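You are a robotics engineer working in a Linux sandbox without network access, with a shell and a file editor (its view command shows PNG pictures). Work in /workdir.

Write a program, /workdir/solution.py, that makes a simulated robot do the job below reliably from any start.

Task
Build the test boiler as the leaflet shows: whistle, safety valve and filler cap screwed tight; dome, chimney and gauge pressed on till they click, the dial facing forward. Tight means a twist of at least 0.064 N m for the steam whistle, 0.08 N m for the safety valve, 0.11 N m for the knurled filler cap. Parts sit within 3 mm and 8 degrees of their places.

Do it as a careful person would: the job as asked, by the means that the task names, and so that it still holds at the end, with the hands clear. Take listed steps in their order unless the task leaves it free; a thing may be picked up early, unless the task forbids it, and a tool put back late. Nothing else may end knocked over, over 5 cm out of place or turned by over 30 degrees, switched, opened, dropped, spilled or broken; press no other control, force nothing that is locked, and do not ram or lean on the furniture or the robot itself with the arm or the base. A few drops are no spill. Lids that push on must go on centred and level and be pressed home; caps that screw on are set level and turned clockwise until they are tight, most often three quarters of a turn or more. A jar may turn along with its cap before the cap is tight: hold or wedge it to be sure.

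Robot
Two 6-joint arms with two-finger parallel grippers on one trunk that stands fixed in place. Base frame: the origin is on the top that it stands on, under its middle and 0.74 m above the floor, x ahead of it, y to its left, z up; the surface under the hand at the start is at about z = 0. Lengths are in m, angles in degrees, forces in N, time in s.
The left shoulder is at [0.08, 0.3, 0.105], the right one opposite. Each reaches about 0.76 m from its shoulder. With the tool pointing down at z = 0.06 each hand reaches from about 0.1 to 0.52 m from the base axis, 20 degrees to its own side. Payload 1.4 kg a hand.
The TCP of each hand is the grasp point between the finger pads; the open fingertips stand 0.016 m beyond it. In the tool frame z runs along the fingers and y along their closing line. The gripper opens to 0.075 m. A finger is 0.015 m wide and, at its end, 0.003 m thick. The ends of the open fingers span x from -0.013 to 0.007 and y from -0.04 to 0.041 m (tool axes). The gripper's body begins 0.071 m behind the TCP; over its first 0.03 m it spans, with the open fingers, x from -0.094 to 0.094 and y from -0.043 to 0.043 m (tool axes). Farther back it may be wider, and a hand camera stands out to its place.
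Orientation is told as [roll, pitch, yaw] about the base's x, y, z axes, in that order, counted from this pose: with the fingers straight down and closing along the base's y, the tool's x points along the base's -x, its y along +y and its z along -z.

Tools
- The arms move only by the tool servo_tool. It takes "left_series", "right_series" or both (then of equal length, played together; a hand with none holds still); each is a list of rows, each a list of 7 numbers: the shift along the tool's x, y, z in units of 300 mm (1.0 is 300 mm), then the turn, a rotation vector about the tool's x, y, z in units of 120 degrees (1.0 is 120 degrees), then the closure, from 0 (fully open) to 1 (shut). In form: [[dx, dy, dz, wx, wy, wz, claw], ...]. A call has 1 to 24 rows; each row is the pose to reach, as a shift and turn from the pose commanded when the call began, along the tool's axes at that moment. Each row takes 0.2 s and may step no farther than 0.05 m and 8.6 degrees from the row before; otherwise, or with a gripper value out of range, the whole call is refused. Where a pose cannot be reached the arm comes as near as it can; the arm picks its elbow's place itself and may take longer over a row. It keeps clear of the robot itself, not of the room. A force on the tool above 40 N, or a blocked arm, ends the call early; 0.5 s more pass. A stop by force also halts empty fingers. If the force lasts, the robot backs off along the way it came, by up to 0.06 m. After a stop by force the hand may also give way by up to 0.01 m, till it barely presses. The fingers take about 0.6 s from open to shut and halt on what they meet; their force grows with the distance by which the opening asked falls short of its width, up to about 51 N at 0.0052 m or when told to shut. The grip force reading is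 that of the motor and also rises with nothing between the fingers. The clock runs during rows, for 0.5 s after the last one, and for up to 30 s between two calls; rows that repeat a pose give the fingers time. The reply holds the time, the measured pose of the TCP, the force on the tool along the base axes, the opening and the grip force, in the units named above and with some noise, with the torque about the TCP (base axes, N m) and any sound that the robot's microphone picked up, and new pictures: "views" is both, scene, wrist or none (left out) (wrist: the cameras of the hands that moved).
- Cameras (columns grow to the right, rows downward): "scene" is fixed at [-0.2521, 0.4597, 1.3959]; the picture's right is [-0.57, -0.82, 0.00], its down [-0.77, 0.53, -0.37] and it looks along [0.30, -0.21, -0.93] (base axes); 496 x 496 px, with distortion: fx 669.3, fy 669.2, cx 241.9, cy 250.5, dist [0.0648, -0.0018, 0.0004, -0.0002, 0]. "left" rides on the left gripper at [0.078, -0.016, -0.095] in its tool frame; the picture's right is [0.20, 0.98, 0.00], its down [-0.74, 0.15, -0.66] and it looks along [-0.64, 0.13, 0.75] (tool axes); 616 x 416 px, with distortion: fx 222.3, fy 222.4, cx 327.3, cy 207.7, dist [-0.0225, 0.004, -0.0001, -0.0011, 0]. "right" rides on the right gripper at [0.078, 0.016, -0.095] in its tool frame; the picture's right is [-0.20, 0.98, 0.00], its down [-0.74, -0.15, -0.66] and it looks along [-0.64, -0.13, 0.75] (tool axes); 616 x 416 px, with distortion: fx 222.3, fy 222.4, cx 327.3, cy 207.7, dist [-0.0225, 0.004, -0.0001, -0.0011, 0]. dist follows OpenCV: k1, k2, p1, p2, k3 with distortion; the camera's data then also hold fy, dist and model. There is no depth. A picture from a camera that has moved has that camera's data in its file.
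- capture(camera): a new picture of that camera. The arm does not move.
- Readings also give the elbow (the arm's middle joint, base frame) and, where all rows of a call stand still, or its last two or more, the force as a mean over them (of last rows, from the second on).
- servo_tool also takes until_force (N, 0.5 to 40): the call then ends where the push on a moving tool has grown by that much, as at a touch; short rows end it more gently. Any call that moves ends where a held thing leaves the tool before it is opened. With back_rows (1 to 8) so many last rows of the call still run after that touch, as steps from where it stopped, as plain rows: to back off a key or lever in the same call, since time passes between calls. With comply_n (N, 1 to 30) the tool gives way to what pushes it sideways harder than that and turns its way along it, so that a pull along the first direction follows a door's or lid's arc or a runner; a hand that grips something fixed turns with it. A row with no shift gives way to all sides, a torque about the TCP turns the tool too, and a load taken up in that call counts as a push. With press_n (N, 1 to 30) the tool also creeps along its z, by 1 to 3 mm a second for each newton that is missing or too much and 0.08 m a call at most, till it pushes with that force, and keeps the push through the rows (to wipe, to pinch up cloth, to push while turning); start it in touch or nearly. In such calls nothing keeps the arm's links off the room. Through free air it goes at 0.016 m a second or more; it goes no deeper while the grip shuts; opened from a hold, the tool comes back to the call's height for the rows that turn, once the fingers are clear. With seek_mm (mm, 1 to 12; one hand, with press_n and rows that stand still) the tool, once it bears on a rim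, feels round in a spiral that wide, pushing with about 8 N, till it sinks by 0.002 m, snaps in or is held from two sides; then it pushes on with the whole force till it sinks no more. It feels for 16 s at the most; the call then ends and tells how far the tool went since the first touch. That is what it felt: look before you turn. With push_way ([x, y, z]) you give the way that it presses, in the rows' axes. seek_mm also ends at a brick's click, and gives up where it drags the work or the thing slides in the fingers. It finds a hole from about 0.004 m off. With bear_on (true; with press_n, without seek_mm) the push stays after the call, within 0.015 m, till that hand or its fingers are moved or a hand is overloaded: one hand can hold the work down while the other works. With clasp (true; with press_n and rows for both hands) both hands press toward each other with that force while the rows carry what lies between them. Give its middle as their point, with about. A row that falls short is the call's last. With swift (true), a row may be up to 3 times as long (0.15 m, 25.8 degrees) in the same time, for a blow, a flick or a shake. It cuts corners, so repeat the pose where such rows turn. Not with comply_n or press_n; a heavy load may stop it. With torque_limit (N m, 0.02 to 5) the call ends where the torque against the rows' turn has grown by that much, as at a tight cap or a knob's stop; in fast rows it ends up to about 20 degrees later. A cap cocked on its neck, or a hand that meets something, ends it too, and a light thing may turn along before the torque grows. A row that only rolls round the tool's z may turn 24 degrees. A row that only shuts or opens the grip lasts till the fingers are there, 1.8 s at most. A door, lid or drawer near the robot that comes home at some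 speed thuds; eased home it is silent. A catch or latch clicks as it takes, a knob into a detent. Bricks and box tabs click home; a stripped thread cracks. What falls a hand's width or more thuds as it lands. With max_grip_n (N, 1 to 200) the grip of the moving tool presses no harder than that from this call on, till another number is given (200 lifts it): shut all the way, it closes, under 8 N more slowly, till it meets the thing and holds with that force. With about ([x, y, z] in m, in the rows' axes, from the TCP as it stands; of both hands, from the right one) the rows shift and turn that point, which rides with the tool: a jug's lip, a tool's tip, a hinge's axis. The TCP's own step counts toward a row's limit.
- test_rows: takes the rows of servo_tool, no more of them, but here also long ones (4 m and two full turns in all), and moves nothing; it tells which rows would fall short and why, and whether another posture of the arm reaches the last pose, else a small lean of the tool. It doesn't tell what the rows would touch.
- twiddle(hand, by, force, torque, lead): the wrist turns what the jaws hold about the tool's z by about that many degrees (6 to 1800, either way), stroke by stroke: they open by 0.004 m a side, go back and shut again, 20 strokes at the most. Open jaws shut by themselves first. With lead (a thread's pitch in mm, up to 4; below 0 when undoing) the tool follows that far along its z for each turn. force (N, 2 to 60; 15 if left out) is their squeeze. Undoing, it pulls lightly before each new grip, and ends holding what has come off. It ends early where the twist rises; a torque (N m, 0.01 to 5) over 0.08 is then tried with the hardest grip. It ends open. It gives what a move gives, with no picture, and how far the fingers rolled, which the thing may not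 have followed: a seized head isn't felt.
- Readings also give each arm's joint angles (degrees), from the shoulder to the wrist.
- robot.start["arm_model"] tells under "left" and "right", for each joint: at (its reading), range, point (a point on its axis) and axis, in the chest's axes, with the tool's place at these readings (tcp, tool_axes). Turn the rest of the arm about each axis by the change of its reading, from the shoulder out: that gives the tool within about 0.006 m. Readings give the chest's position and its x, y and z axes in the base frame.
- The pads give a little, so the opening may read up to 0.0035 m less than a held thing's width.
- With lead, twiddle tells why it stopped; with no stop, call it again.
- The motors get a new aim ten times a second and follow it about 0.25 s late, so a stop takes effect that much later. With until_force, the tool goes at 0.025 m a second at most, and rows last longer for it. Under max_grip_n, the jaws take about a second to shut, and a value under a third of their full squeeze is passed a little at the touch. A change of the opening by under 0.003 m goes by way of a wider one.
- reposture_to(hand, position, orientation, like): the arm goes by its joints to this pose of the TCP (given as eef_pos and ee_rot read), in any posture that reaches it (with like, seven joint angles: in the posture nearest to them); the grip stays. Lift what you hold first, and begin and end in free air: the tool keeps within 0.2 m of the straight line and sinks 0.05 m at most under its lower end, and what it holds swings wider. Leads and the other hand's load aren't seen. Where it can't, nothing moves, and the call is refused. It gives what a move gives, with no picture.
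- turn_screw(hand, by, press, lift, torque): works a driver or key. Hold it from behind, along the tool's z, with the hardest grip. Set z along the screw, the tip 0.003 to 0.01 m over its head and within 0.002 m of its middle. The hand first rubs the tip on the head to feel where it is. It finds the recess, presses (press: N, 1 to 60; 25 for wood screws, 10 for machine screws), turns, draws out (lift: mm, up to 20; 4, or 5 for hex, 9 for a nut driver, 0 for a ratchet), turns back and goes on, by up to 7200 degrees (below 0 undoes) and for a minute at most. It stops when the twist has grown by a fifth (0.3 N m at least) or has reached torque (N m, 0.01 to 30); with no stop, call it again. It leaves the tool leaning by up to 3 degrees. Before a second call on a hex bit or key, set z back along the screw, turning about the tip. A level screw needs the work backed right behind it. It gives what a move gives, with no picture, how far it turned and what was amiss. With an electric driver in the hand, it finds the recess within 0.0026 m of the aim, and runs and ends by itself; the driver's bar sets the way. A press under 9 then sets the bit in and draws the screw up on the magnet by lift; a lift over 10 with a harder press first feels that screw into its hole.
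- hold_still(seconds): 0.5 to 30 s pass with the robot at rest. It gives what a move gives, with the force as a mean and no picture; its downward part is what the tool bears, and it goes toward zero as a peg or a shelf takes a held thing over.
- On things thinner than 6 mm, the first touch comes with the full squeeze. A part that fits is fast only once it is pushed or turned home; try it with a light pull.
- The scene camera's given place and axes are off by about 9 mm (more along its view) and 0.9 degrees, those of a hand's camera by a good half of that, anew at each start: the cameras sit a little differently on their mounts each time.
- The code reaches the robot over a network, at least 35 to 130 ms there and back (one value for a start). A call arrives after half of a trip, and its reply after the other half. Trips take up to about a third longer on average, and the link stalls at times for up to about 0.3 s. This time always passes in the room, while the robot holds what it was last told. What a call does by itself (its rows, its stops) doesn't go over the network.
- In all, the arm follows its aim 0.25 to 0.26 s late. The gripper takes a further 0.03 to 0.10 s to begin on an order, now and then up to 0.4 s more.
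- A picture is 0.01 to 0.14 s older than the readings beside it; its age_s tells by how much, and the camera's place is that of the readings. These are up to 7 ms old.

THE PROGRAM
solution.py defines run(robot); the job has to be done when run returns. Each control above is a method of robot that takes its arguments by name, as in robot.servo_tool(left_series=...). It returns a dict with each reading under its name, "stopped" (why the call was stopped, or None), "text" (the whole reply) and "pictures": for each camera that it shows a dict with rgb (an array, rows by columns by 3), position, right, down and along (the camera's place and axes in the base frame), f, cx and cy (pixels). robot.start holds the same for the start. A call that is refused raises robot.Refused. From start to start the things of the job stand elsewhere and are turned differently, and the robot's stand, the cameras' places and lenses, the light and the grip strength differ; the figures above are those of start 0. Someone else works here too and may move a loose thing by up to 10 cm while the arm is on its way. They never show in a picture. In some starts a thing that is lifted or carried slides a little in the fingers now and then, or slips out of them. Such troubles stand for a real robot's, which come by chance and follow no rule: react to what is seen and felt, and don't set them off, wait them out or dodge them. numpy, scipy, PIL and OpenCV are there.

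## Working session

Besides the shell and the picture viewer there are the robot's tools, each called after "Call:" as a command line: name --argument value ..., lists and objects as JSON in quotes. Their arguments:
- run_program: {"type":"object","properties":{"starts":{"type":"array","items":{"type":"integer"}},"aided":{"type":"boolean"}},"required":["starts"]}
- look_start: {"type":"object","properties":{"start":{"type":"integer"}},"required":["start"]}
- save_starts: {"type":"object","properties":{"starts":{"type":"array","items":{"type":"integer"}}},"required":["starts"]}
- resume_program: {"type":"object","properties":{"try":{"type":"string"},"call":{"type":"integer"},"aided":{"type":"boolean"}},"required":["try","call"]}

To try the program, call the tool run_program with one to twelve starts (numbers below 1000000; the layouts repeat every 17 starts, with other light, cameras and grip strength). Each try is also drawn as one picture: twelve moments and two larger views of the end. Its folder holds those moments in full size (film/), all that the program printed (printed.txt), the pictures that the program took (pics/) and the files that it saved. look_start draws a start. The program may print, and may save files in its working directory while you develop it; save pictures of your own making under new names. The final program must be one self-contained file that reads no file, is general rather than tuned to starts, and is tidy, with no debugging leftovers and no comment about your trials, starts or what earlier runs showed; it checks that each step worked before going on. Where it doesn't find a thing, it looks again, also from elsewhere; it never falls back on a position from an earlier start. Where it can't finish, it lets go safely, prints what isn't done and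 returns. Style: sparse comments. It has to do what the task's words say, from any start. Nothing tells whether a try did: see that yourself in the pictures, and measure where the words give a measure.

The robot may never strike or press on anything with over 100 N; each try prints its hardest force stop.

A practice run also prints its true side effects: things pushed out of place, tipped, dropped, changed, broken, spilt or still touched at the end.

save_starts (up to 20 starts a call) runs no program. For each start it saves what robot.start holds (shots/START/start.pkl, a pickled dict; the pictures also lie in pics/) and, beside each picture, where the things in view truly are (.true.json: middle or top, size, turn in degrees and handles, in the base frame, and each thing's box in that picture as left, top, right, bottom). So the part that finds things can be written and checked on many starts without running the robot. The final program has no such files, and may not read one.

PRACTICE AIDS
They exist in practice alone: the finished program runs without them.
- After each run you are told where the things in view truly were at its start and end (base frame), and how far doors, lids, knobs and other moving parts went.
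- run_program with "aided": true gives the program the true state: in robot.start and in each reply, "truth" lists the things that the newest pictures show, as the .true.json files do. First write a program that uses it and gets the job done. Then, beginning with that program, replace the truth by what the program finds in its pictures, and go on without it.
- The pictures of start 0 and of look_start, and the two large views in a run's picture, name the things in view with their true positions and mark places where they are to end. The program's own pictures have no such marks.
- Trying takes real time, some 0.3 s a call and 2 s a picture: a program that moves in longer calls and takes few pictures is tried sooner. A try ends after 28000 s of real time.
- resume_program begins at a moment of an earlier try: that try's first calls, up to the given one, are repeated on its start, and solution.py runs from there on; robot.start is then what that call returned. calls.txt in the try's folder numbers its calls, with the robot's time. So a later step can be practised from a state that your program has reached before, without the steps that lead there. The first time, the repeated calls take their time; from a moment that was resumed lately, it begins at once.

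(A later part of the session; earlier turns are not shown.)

View /workdir/v/a.png

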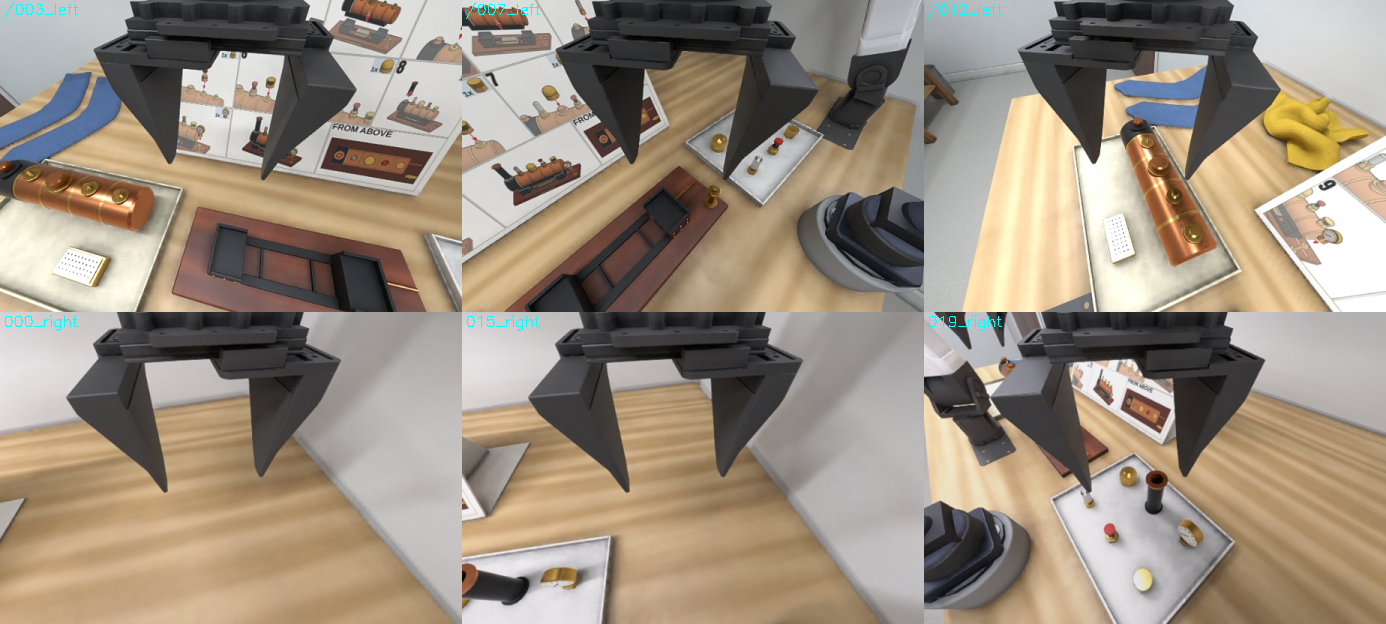

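```bash
cd /workdir && wc -l src/* dev/* && cat build.sh
```

```text
   237 src/a_shapes.py
   175 src/b_vision.py
   143 src/c_world.py
   303 src/d_arm.py
   127 src/e_space.py
   127 src/f_parts.py
   304 src/h_step.py
    51 src/i_job.py
    11 dev/an.py
     4 dev/b1.py
    20 dev/b2.py
    12 dev/b3.py
    23 dev/ba1.py
    72 dev/base0.py
     1 dev/br_fit.pkl
    43 dev/dry.py
    15 dev/e1.py
    19 dev/e2.py
    26 dev/e3.py
    23 dev/e4.py
     4 dev/ed.py
    98 dev/err0.pkl
    23 dev/f1.py
     9 dev/f2.py
    17 dev/f3.py
    15 dev/f4.py
    11 dev/f5.py
    31 dev/f6.py
    20 dev/f7.py
    27 dev/f8.py
    29 dev/f9.py
    30 dev/fb_fit.pkl
    26 dev/fing_fit.pkl
    82 dev/fitlib.py
    12 dev/g1.py
    16 dev/g2.py
    26 dev/g3.py
    28 dev/g4.py
    14 dev/g5.py
    85 dev/harness.py
    11 dev/inhand.py
    18 dev/k1.py
    18 dev/mont.py
    38 dev/parts_fit.pkl
    33 dev/play.py
    13 dev/plot.py
    26 dev/r1.py
    21 dev/r2.py
     9 dev/reach.py
    48 dev/sfit.py
     7 dev/shorts.py
    11 dev/t1.py
    17 dev/t2.py
    10 dev/t3.py
    13 dev/t4.py
    13 dev/t5.py
    19 dev/t6.py
   177 dev/vis0.py
    16 dev/x1.py
    40 dev/x10.py
    10 dev/x11.py
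    10 dev/x12.py
    18 dev/x2.py
    23 dev/x3.py
    16 dev/x4.py
    19 dev/x5.py
    10 dev/x6.py
    24 dev/x7.py
    11 dev/x8.py
    40 dev/x9.py
    20 dev/xlib.py
  3098 total
#!/bin/bash
# usage: build.sh [dev tail files...]; without arguments: the final program (no #DBG lines)
cd /workdir
if [ $# -eq 0 ]; then cat src/[a-z]_*.py | grep -v '#DBG' > solution.py; else cat src/[a-z]_*.py "$@" > solution.py; fi
python3 -m py_compile solution.py; rm -rf __pycache__
```

```bash
cd /workdir && cat src/a_shapes.py src/b_vision.py
```

```text
"""Builds the test boiler: burner, barrel, three screwed and three pressed fittings.

Known shapes are fitted to the edges in the hand cameras' pictures. One Kalman filter holds the places of all
things together with the errors of the arms, and the joints' friction is fed forward for fine moves.
"""
import heapq

import cv2
import numpy as np
from scipy.spatial.transform import Rotation

MM = 1e-3
DEG = np.pi / 180
EYE = np.eye(4)
DOWN = np.diag([-1., 1., -1., 1.])


class Trouble(Exception):
    pass


class Stopped(Trouble):
    pass


# ---------------------------------------------------------------- poses

def pose(R, p=(0, 0, 0)):
    T = np.eye(4)
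    T[:3, :3], T[:3, 3] = R, p
    return T


def twist(v):
    return pose(cv2.Rodrigues(np.array(v[3:], float))[0], v[:3])


def untwist(T):
    return np.r_[T[:3, 3], Rotation.from_matrix(T[:3, :3]).as_rotvec()]


def shift(x=0., y=0., z=0.):
    return pose(np.eye(3), (x, y, z))


def turn(x=0., y=0., z=0.):
    return twist([0, 0, 0, x, y, z])


def inv(T):
    return pose(T[:3, :3].T, -T[:3, :3].T @ T[:3, 3])


def apply(T, X):
    return np.asarray(X) @ T[:3, :3].T + T[:3, 3]


def between(A, B):
    return untwist(inv(A) @ B)


def adjoint(T):
    R = T[:3, :3]
    return np.block([[R, np.cross(T[:3, 3], R.T).T], [np.zeros((3, 3)), R]])


def heading(T):
    return np.arctan2(-T[0, 1], T[1, 1])


def wrap(angle, period=2 * np.pi):
    return (angle + period / 2) % period - period / 2


def norm(v):
    return np.linalg.norm(v, axis=-1)


def unit(v):
    return v / np.maximum(norm(v), 1e-12)[..., None]


def spread(shifts, turns):
    """Six standard deviations from millimetres and degrees."""
    return np.r_[np.broadcast_to(shifts, 3) * MM, np.broadcast_to(turns, 3) * DEG]


# ---------------------------------------------------------------- shapes, in millimetres

def box(stuff, xs, ys, zs):
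    ring = np.array([[xs[i], ys[j]] for i, j in ((0, 0), (1, 0), (1, 1), (0, 1))], float)
    return (stuff, *(np.c_[ring, [z] * 4] for z in zs))


def cone(stuff, radii, ends, at=(0, 0), axis=2, sides=24):
    a = np.arange(sides) * 2 * np.pi / sides
    ring = np.c_[np.cos(a), np.sin(a)] * (1 + 3.3 / sides ** 2 if sides > 6 else 1)
    rings = (np.c_[ring * r + at, [h] * sides] for r, h in zip(np.broadcast_to(radii, 2), ends))
    return (stuff, *(np.roll(r, axis + 1, 1) for r in rings))


def nut(flats, height):
    return cone('brass', flats / np.sqrt(3), (0, height), sides=6)


class Shape:
    """A union of convex prisms, with points sampled along their edges."""

    def __init__(self, solids, counts=None):
        parts, self.counts = [], []
        for k, (_, a, b) in enumerate(solids):
            n, a, b = len(a), a * MM, b * MM
            a1, b1, i = np.roll(a, -1, 0), np.roll(b, -1, 0), np.arange(n)
            normals = unit(np.vstack([np.cross(b1 - a, b - a1), np.cross(a, a1).sum(0), np.cross(b, b1).sum(0)]))
            on = np.vstack([(a + a1 + b + b1) / 4, a.mean(0), b.mean(0)])
            normals *= np.sign(((on - on[-2:].mean(0)) * normals).sum(1))[:, None]
            start, run = np.vstack([a, b, a]), np.vstack([a1 - a, b1 - b, b - a])
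            count = counts[k] if counts else np.maximum(1, np.round(norm(run) / MM)).astype(int)
            self.counts.append(count)
            e = np.repeat(np.arange(3 * n), count)
            step = run[e] / count[e, None]
            place = np.arange(len(e)) - (np.cumsum(count) - count)[e] + .5
            faces = np.c_[np.r_[i, i, i], np.r_[[n] * n, [n + 1] * n, (i - 1) % n]]
            parts.append((normals, (normals * on).sum(1), start[e] + step * place[:, None], step, normals[faces[e]]))
        self.normals, self.offsets, self.points, self.steps, self.flanks = map(np.concatenate, zip(*parts))
        sizes = [len(p[0]) for p in parts]
        self.first = np.cumsum(sizes) - sizes
        self.stuff = np.repeat([STUFFS.index(s[0]) for s in solids], sizes)
        self.sharp = (self.flanks[:, 0] * self.flanks[:, 1]).sum(1) < .85
        self.bounds = np.array([self.points.min(0) - MM, self.points.max(0) + MM])

    def cast(self, eye, rays):
        """Depth and face at which each ray enters the shape; depth 9 for a miss."""
        depth, face = np.full(len(rays), 9.), np.zeros(len(rays), int)
        slabs = (self.bounds - eye)[:, None] / (rays + 1e-12)
        near = slabs.min(0).max(1) < slabs.max(0).min(1)
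        if near.any():
            slope = (rays[near] @ self.normals.T + 1e-12).astype(np.float32)
            t = (self.offsets - self.normals @ eye).astype(np.float32) / slope
            entries = np.where(slope < 0, t, np.float32(-9))
            enter = np.maximum.reduceat(entries, self.first, 1)
            leave = np.minimum.reduceat(np.where(slope > 0, t, np.float32(9)), self.first, 1)
            enter[(enter > leave) | (enter < 0)] = 9
            depth[near] = least = enter.min(1)
            face[near] = (entries == least[:, None]).argmax(1)
        return depth, face

    def distance(self, points):
        """Lower bound of the distance of each point from the shape."""
        return np.maximum.reduceat(points @ self.normals.T - self.offsets, self.first, 1).min(1)


# Brightness, redness and yellowness of each material.
LOOKS = dict(black=(.75, 0, 0), wood=(1.15, .45, .1), table=(1.65, .17, .22), tray=(1.75, .02, .05),
             copper=(1.3, .55, .3), brass=(1.45, .2, .55), steel=(1.5, .02, .03), red=(1.2, 1., .05),
             white=(1.9, .02, .04), finger=(.9, .03, .03))
STUFFS = list(LOOKS)
COLOURS = np.array(list(LOOKS.values()))

WORKS_X, POST_AT, PLATE_Z, CRADLE_Z = -10.4, (119., -30.2), 12., 36.
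BUSH_Z, STUD_Z, COLLAR_Z = 67.6, 76., 52.
# Place along the barrel, radius of the stud and radius of its bush.
STUDS = dict(chimney=(-87.1, 8., 13.7), whistle=(-44.5, 2.5, 9.3), dome=(0., 10.6, 14.8), valve=(44.5, 3.05, 9.3),
             cap=(87.1, 4.1, 9.3))


def coarse(stuff, a, b):
    """The same solid with eight sides at most, grown to hold it."""
    if len(a) < 16:
        return stuff, a, b
    return (stuff, *(ring.mean(0) + 1.07 * (ring[::len(ring) // 8] - ring.mean(0)) for ring in (a, b)))


def skin(solids, pitch):
    """Points spread over the sides of the solids, in metres."""
    points = []
    for _, a, b in solids:
        for t in np.linspace(0, 1, int(norm(b - a).max() / pitch) + 2):
            ring = a + t * (b - a)
            for p, q in zip(ring, np.roll(ring, -1, 0)):
                points += list(np.linspace(p, q, int(norm(q - p) / pitch) + 1, endpoint=False))
    return np.array(points) * MM


def firebox_solids():
    solids = [box('wood', (-135, 135), (-52, 52), (0, PLATE_Z))]
    for s in (-1, 1):
        for xs, ys, zs in (((53, 89.6), (-26, 26), (PLATE_Z, CRADLE_Z)), ((86.6, 89.6), (-26, 26), (CRADLE_Z, 42.8)),
                           ((53, 89.6), (23, 26), (CRADLE_Z, 42.8)), ((53, 89.6), (-26, -23), (CRADLE_Z, 42.8)),
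                           ((-53, 53), (16, 26), (PLATE_Z, 16.6)), ((28, 31), (-16, 16), (PLATE_Z, 16.6))):
            solids.append(box('black', WORKS_X + s * np.array(xs), s * np.array(ys), zs))
    return solids + [cone('brass', 9, (PLATE_Z, 15.5), POST_AT), cone('copper', 3.2, (15.5, 47), POST_AT, sides=16),
                     cone('brass', 8, (47, COLLAR_Z), POST_AT), cone('brass', 3.55, (COLLAR_Z, 58.7), POST_AT),
                     cone('brass', (3.55, 2.3), (58.7, 60), POST_AT)]


def barrel_solids():
    shell = [('copper', 27.8, (-64, 103)), ('copper', (27.8, 25.3), (103, 105)), ('black', 28.1, (-104.6, -68))]
    shell += [('brass', 28.2, (x - 2, x + 2)) for x in (-65.9, -22.3, 22.3, 65.9)]
    solids = [cone(*ring, at=(0, 37.2), axis=0, sides=40) for ring in shell]
    solids.append(box('black', (-85.7, 85.7), (-21, 21), (0, 17)))
    for name, (x, stud, bush) in STUDS.items():
        solids += [cone('black' if name == 'chimney' else 'brass', bush, (57, BUSH_Z), (x, 0)),
                   cone('copper' if stud > 6 else 'brass', stud, (BUSH_Z, STUD_Z), (x, 0))]
    return solids


def finger_solids(gap):
    sections = ((16, 5.4, -5.7, 0, 3), (-10.9, 6.2, -28.5, .6, 7), (-53.9, 6.3, -67.3, 3.5, 24.5))
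    solids = []
    for s in (-1, 1):
        rings = [box('', (back, front), (s * (gap / 2 + inner), s * (gap / 2 + outer)), (z,))[1]
                 for z, front, back, inner, outer in sections]
        solids += [('finger', a, b) for a, b in zip(rings, rings[1:])]
    return solids


SOLIDS = dict(
    leaflet=[('white', *(np.array([[x, -96, 0], [x, 96, 0], [x, 38, 265]], float) for x in (-210, 210)))],
    firebox=firebox_solids(),
    barrel=barrel_solids(),
    burner=[box('brass', (-27, 27), (-15, 15), (0, 15.3)), box('white', (-25.5, 25.5), (-13.3, 13.3), (15.3, 16)),
            *(cone('black', .7, (16, 16.02), (5 * i, 5 * j - 7.5), sides=8) for i in range(-4, 5) for j in range(4))],
    whistle=[nut(14, 10.5), cone('brass', 3, (10.5, 14), sides=12), cone('steel', 5.9, (14, 35.7)),
             cone('steel', (5.9, 3), (35.7, 39))],
    valve=[nut(15.4, 11), cone('brass', 7, (11, 16.3)), cone('black', 4.5, (16.3, 29.4), sides=12),
           cone('red', 7, (29.4, 31.8))],
    cap=[nut(17.8, 10), cone('brass', 10.75, (10, 19.2))],
    dome=[cone('brass', 14.85, (0, 16.7)), cone('brass', (14.85, 13.6), (16.7, 21.2)), cone('brass', (13.6, 7), (21.2, 28))],
    chimney=[cone('black', 13.95, (0, .6)), cone('black', (13.95, 10.85), (.6, 2.8)), cone('black', 10.85, (2.8, 63.3)),
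             cone('copper', (10.95, 14), (63.3, 71.8)), cone('black', 8, (71.8, 71.82))],
    gauge=[nut(16, 10.7), cone('brass', 3, (10.7, 15), sides=12), cone('brass', 15.4, (-6.2, 5.6), (29.1, 0), axis=1),
           cone('white', 14.8, (-6.4, -6.2), (29.1, 0), axis=1)])
SHAPES = {name: Shape(solids) for name, solids in SOLIDS.items()}
HULLS = {name: Shape([coarse(*s) for s in solids if norm(s[2] - s[1]).max() > .5]) for name, solids in SOLIDS.items()}


# ---------------------------------------------------------------- pictures

class Picture:
    def __init__(self, shot):
        self.rgb = shot['rgb']
        self.size = np.array(self.rgb.shape[1::-1])
        self.focal = np.array([shot['f'], shot.get('fy', shot['f'])])
        self.centre = np.array([shot['cx'], shot['cy']])
        self.lens = np.array(shot.get('dist', np.zeros(5)), float)
        axes = np.array([shot['right'], shot['down'], shot['along']]).T
        self.given = pose(Rotation.from_matrix(axes).as_matrix(), shot['position'])
        r, g, b = np.moveaxis(self.rgb.astype(np.float32) / 255, 2, 0)
        self.look = np.dstack([2 * np.sqrt(.3 * r + .59 * g + .11 * b + .02),
                               2 * (r - g) / (r + g + .15), 1.2 * (g - b) / (g + b + .15)])
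        self.hidden = np.zeros(self.rgb.shape[:2], bool)
        self.slopes = {}

    def project(self, X):
        x, y = np.moveaxis(np.clip(X[..., :2] / np.maximum(X[..., 2:], 1e-3), -2.5, 2.5), -1, 0)
        k1, k2, p1, p2, k3 = self.lens
        r2 = x * x + y * y
        g = 1 + r2 * (k1 + r2 * (k2 + r2 * k3))
        return np.stack([x * g + 2 * p1 * x * y + p2 * (r2 + 2 * x * x),
                         y * g + 2 * p2 * x * y + p1 * (r2 + 2 * y * y)], -1) * self.focal + self.centre

    def rays(self, pixels):
        u = cv2.undistortPoints((np.reshape(pixels, (-1, 1, 2)) - self.centre) / self.focal, np.eye(3), self.lens)
        return unit(np.c_[u[:, 0], np.ones(len(u))])

    def shows(self, pixels):
        u = np.clip(pixels.round().astype(int), 0, self.size - 1)
        return ((u > 2) & (u < self.size - 3)).all(-1) & ~self.hidden[u[..., 1], u[..., 0]]

    def sample(self, pixels):
        return cv2.remap(self.look, pixels.astype(np.float32), None, cv2.INTER_LINEAR, borderMode=cv2.BORDER_REPLICATE)

    def gradients(self, blur):
        """Blurred unit gradients of the three channels, and their direction regardless of sign."""
        if blur not in self.slopes:
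            smooth = cv2.GaussianBlur(self.look, (0, 0), .8)
            gx, gy = (cv2.Sobel(smooth, cv2.CV_32F, dx, 1 - dx) / 8 for dx in (1, 0))
            size = np.sqrt((gx ** 2 + gy ** 2).sum(2, keepdims=True) + .04 ** 2)
            gx, gy = gx / size, gy / size
            g = np.dstack([gx, gy, (gx ** 2 - gy ** 2).sum(2), 2 * (gx * gy).sum(2)])
            g[self.hidden] = 0
            g = cv2.GaussianBlur(g, (0, 0), blur) * np.float32(np.hypot(1, blur / 1.5))
            g[[0, -1]] = g[:, [0, -1]] = 0
            self.slopes[blur] = g
        return self.slopes[blur]


class Outline:
    """The edges that a shape at T (in the camera's frame) shows, with other shapes around it."""

    def __init__(self, picture, shape, T, others=(), ground='table'):
        self.picture, self.T = picture, T
        facing = ((inv(T)[:3, 3] - shape.points)[:, None] * shape.flanks).sum(2) > 0
        i = np.flatnonzero((facing[:, 0] ^ facing[:, 1]) | (facing[:, 0] & shape.sharp))
        X = apply(T, shape.points[i])
        pixels = picture.project(X)
        along = picture.project(apply(T, shape.points[i] + shape.steps[i])) - pixels
        keep = (X[:, 2] > .015) & picture.shows(pixels) & (i * .618034 % 1 < norm(along) / 1.5)
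        i, X, pixels, across = i[keep], X[keep], pixels[keep], unit(along[keep, ::-1] * [1, -1])
        n = len(i)
        depth, stuff, normal = np.full(3 * n, 9.), np.full(3 * n, STUFFS.index(ground)), np.zeros((3 * n, 3))
        if n:
            rays = np.vstack([unit(X), picture.rays(pixels - .6 * across), picture.rays(pixels + .6 * across)])
            for other, at in [(shape, T), *others]:
                d, face = other.cast(inv(at)[:3, 3], rays @ at[:3, :3])
                near = d < depth
                depth[near], stuff[near] = d[near], other.stuff[face[near]]
                normal[near] = other.normals[face[near]] @ at[:3, :3].T
        depth, stuff, normal = depth.reshape(3, n), stuff.reshape(3, n), normal.reshape(3, n, 3)
        keep = (stuff[1] != stuff[2]) | ((normal[1] * normal[2]).sum(1) < .85) | (abs(depth[1] - depth[2]) > .008)
        keep &= depth[0] > norm(X) - .4 * MM
        self.index, self.pixels, self.across = i[keep], pixels[keep], across[keep]
        self.points = shape.points[self.index]
        change = COLOURS[stuff[2, keep]] - COLOURS[stuff[1, keep]]
        self.change, self.contrast = unit(change), np.clip(norm(change) / .5, .2, 1)

    def __len__(self):
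        return len(self.index)

    def flow(self):
        """Pixel motion of each edge point for the six motions of the shape."""
        moved = [self.picture.project(apply(self.T @ twist(e * 1e-5), self.points)) for e in np.eye(6)]
        return (np.stack(moved, 2) - self.pixels[..., None]) / 1e-5

    def peaks(self, reach):
        """Offsets and weights of the picture's strongest edges across each edge point."""
        s = np.arange(-reach - .5, reach + .51, .5)
        line = self.pixels[:, None] + s[:, None] * self.across[:, None]
        aside = self.across[:, None, ::-1] * [.8, -.8]
        look = sum(self.picture.sample(line + k * aside) for k in (-1, 0, 1)) / 3
        slope = look[:, 2:] - look[:, :-2]
        size = norm(slope)
        agrees = np.clip(.35 + (slope * self.change[:, None]).sum(2) / (size + 1e-6), .03, 1)
        agrees = np.where(self.change.any(1)[:, None], agrees, .7)
        a, b, c = size[:, :-2], size[:, 1:-1], size[:, 2:]
        weight = ((b >= a) & (b > c)) * agrees[:, 1:-1] * b ** 2 / (b ** 2 + .09 ** 2)
        offset = s[2:-2] + .5 * np.clip((a - c) / (2 * (a - 2 * b + c) - 1e-9), -.5, .5)
        best = np.argsort(-weight, 1)[:, :6]
        return np.take_along_axis(offset, best, 1), np.take_along_axis(weight, best, 1)

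    def rate(self, pixels, pick, blur):
        """How well the picked edge points match the picture when moved to each row of pixels."""
        n, d = self.across[pick], self.change[pick]
        wanted = np.c_[.6 * d * n[:, :1], .6 * d * n[:, 1:], .4 * (n[:, 0] ** 2 - n[:, 1] ** 2), .8 * n[:, 0] * n[:, 1]]
        u = np.clip(pixels + .5, 0, self.picture.size - 1).astype(int)
        found = self.picture.gradients(blur)[u[..., 1], u[..., 0]]
        return found.reshape(len(u), -1) @ wanted.astype(np.float32).ravel() / len(pick)

    def some(self, count):
        return np.unique(np.linspace(0, len(self) - 1, count).astype(int))


def pull(offsets, weights, moved, width):
    near = weights * np.exp(-.5 * ((offsets - moved[:, None]) / width) ** 2)
    total = near.sum(1)
    return (near * offsets).sum(1) / (total + 1e-9), np.minimum(total, 1)


class Fit:
    """Moves a shape from `start` onto the picture's edges, under a prior around `expected`."""

    def __init__(self, draw, start, expected, cov, widths):
        self.T, self.score, self.count, self.merit, self.surprise = start, 0., 0, -9., 0.
        prior = np.linalg.inv(cov)
        for width in widths:
            edges = draw(self.T)
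            if len(edges) < 12:
                self.score = 0.
                return
            offsets, weights = edges.peaks(int(2 * width + 2))
            J = np.einsum('nij,ni->nj', edges.flow(), edges.across)
            away, x = between(expected, self.T), np.zeros(6)
            for k in range(6):
                target, hit = pull(offsets, weights, J @ x, width * (1 - .06 * k))
                trust = hit / (hit + .15) * .15 / min(width, 1.5) ** 2
                self.info = J.T @ (J * trust[:, None])
                x = np.linalg.solve(self.info + prior, J.T @ (trust * target) - prior @ away)
            self.T, self.score, self.count = self.T @ twist(x), np.average(hit, weights=edges.contrast), len(edges)
        self.surprise = np.sqrt((away + x) @ prior @ (away + x))
        self.merit = self.score - .004 * self.surprise ** 2


def track(draw, expected, cov):
    """Searches the likely poses along the directions that show most, then refines the best of them."""
    edges = draw(expected)
    if len(edges) < 12:
        return Fit(draw, expected, expected, cov, [1])
    pick, root = edges.some(120), np.linalg.cholesky(cov)
    flow = edges.flow()[pick] @ root
    power, ways = np.linalg.eigh(np.einsum('nij,nik->jk', flow, flow) / len(pick))
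    reach = 3 * np.sqrt(np.maximum(power, 0))
    if reach[-1] < 2.5:
        return Fit(draw, expected, expected, cov, (1.2, .8))
    pitch = 1.5
    while np.prod(2 * np.round(reach / pitch) + 1) > 20000:
        pitch *= 1.2
    axes = [np.linspace(-3, 3, 2 * n + 1) if n else [0.] for n in np.round(reach / pitch).astype(int)]
    z = np.stack(np.meshgrid(*axes, indexing='ij'), -1).reshape(-1, 6) @ ways.T
    z = z[norm(z) < 4.2]
    blur, moves = max(1., round(pitch * .6)), flow.reshape(-1, 6).T
    rates = np.concatenate([edges.rate(edges.pixels[pick] + (part @ moves).reshape(len(part), -1, 2), pick, blur)
                            for part in np.array_split(z, len(z) // 2000 + 1)]) - .003 * norm(z) ** 2
    widths = [w for w in (5, 3.2, 2) if w < 1.2 * pitch] + [1.4, 1., .8]
    fits, top = [], rates.max()
    while len(fits) < 3 and rates.max() >= top - .2 * abs(top):
        best = z[rates.argmax()]
        fits.append(Fit(draw, expected @ twist(root @ best), expected, cov, widths))
        rates[norm((z - best) @ ways * reach / 3) < 2 * pitch] = -9
    return max(fits, key=lambda fit: fit.merit)
```

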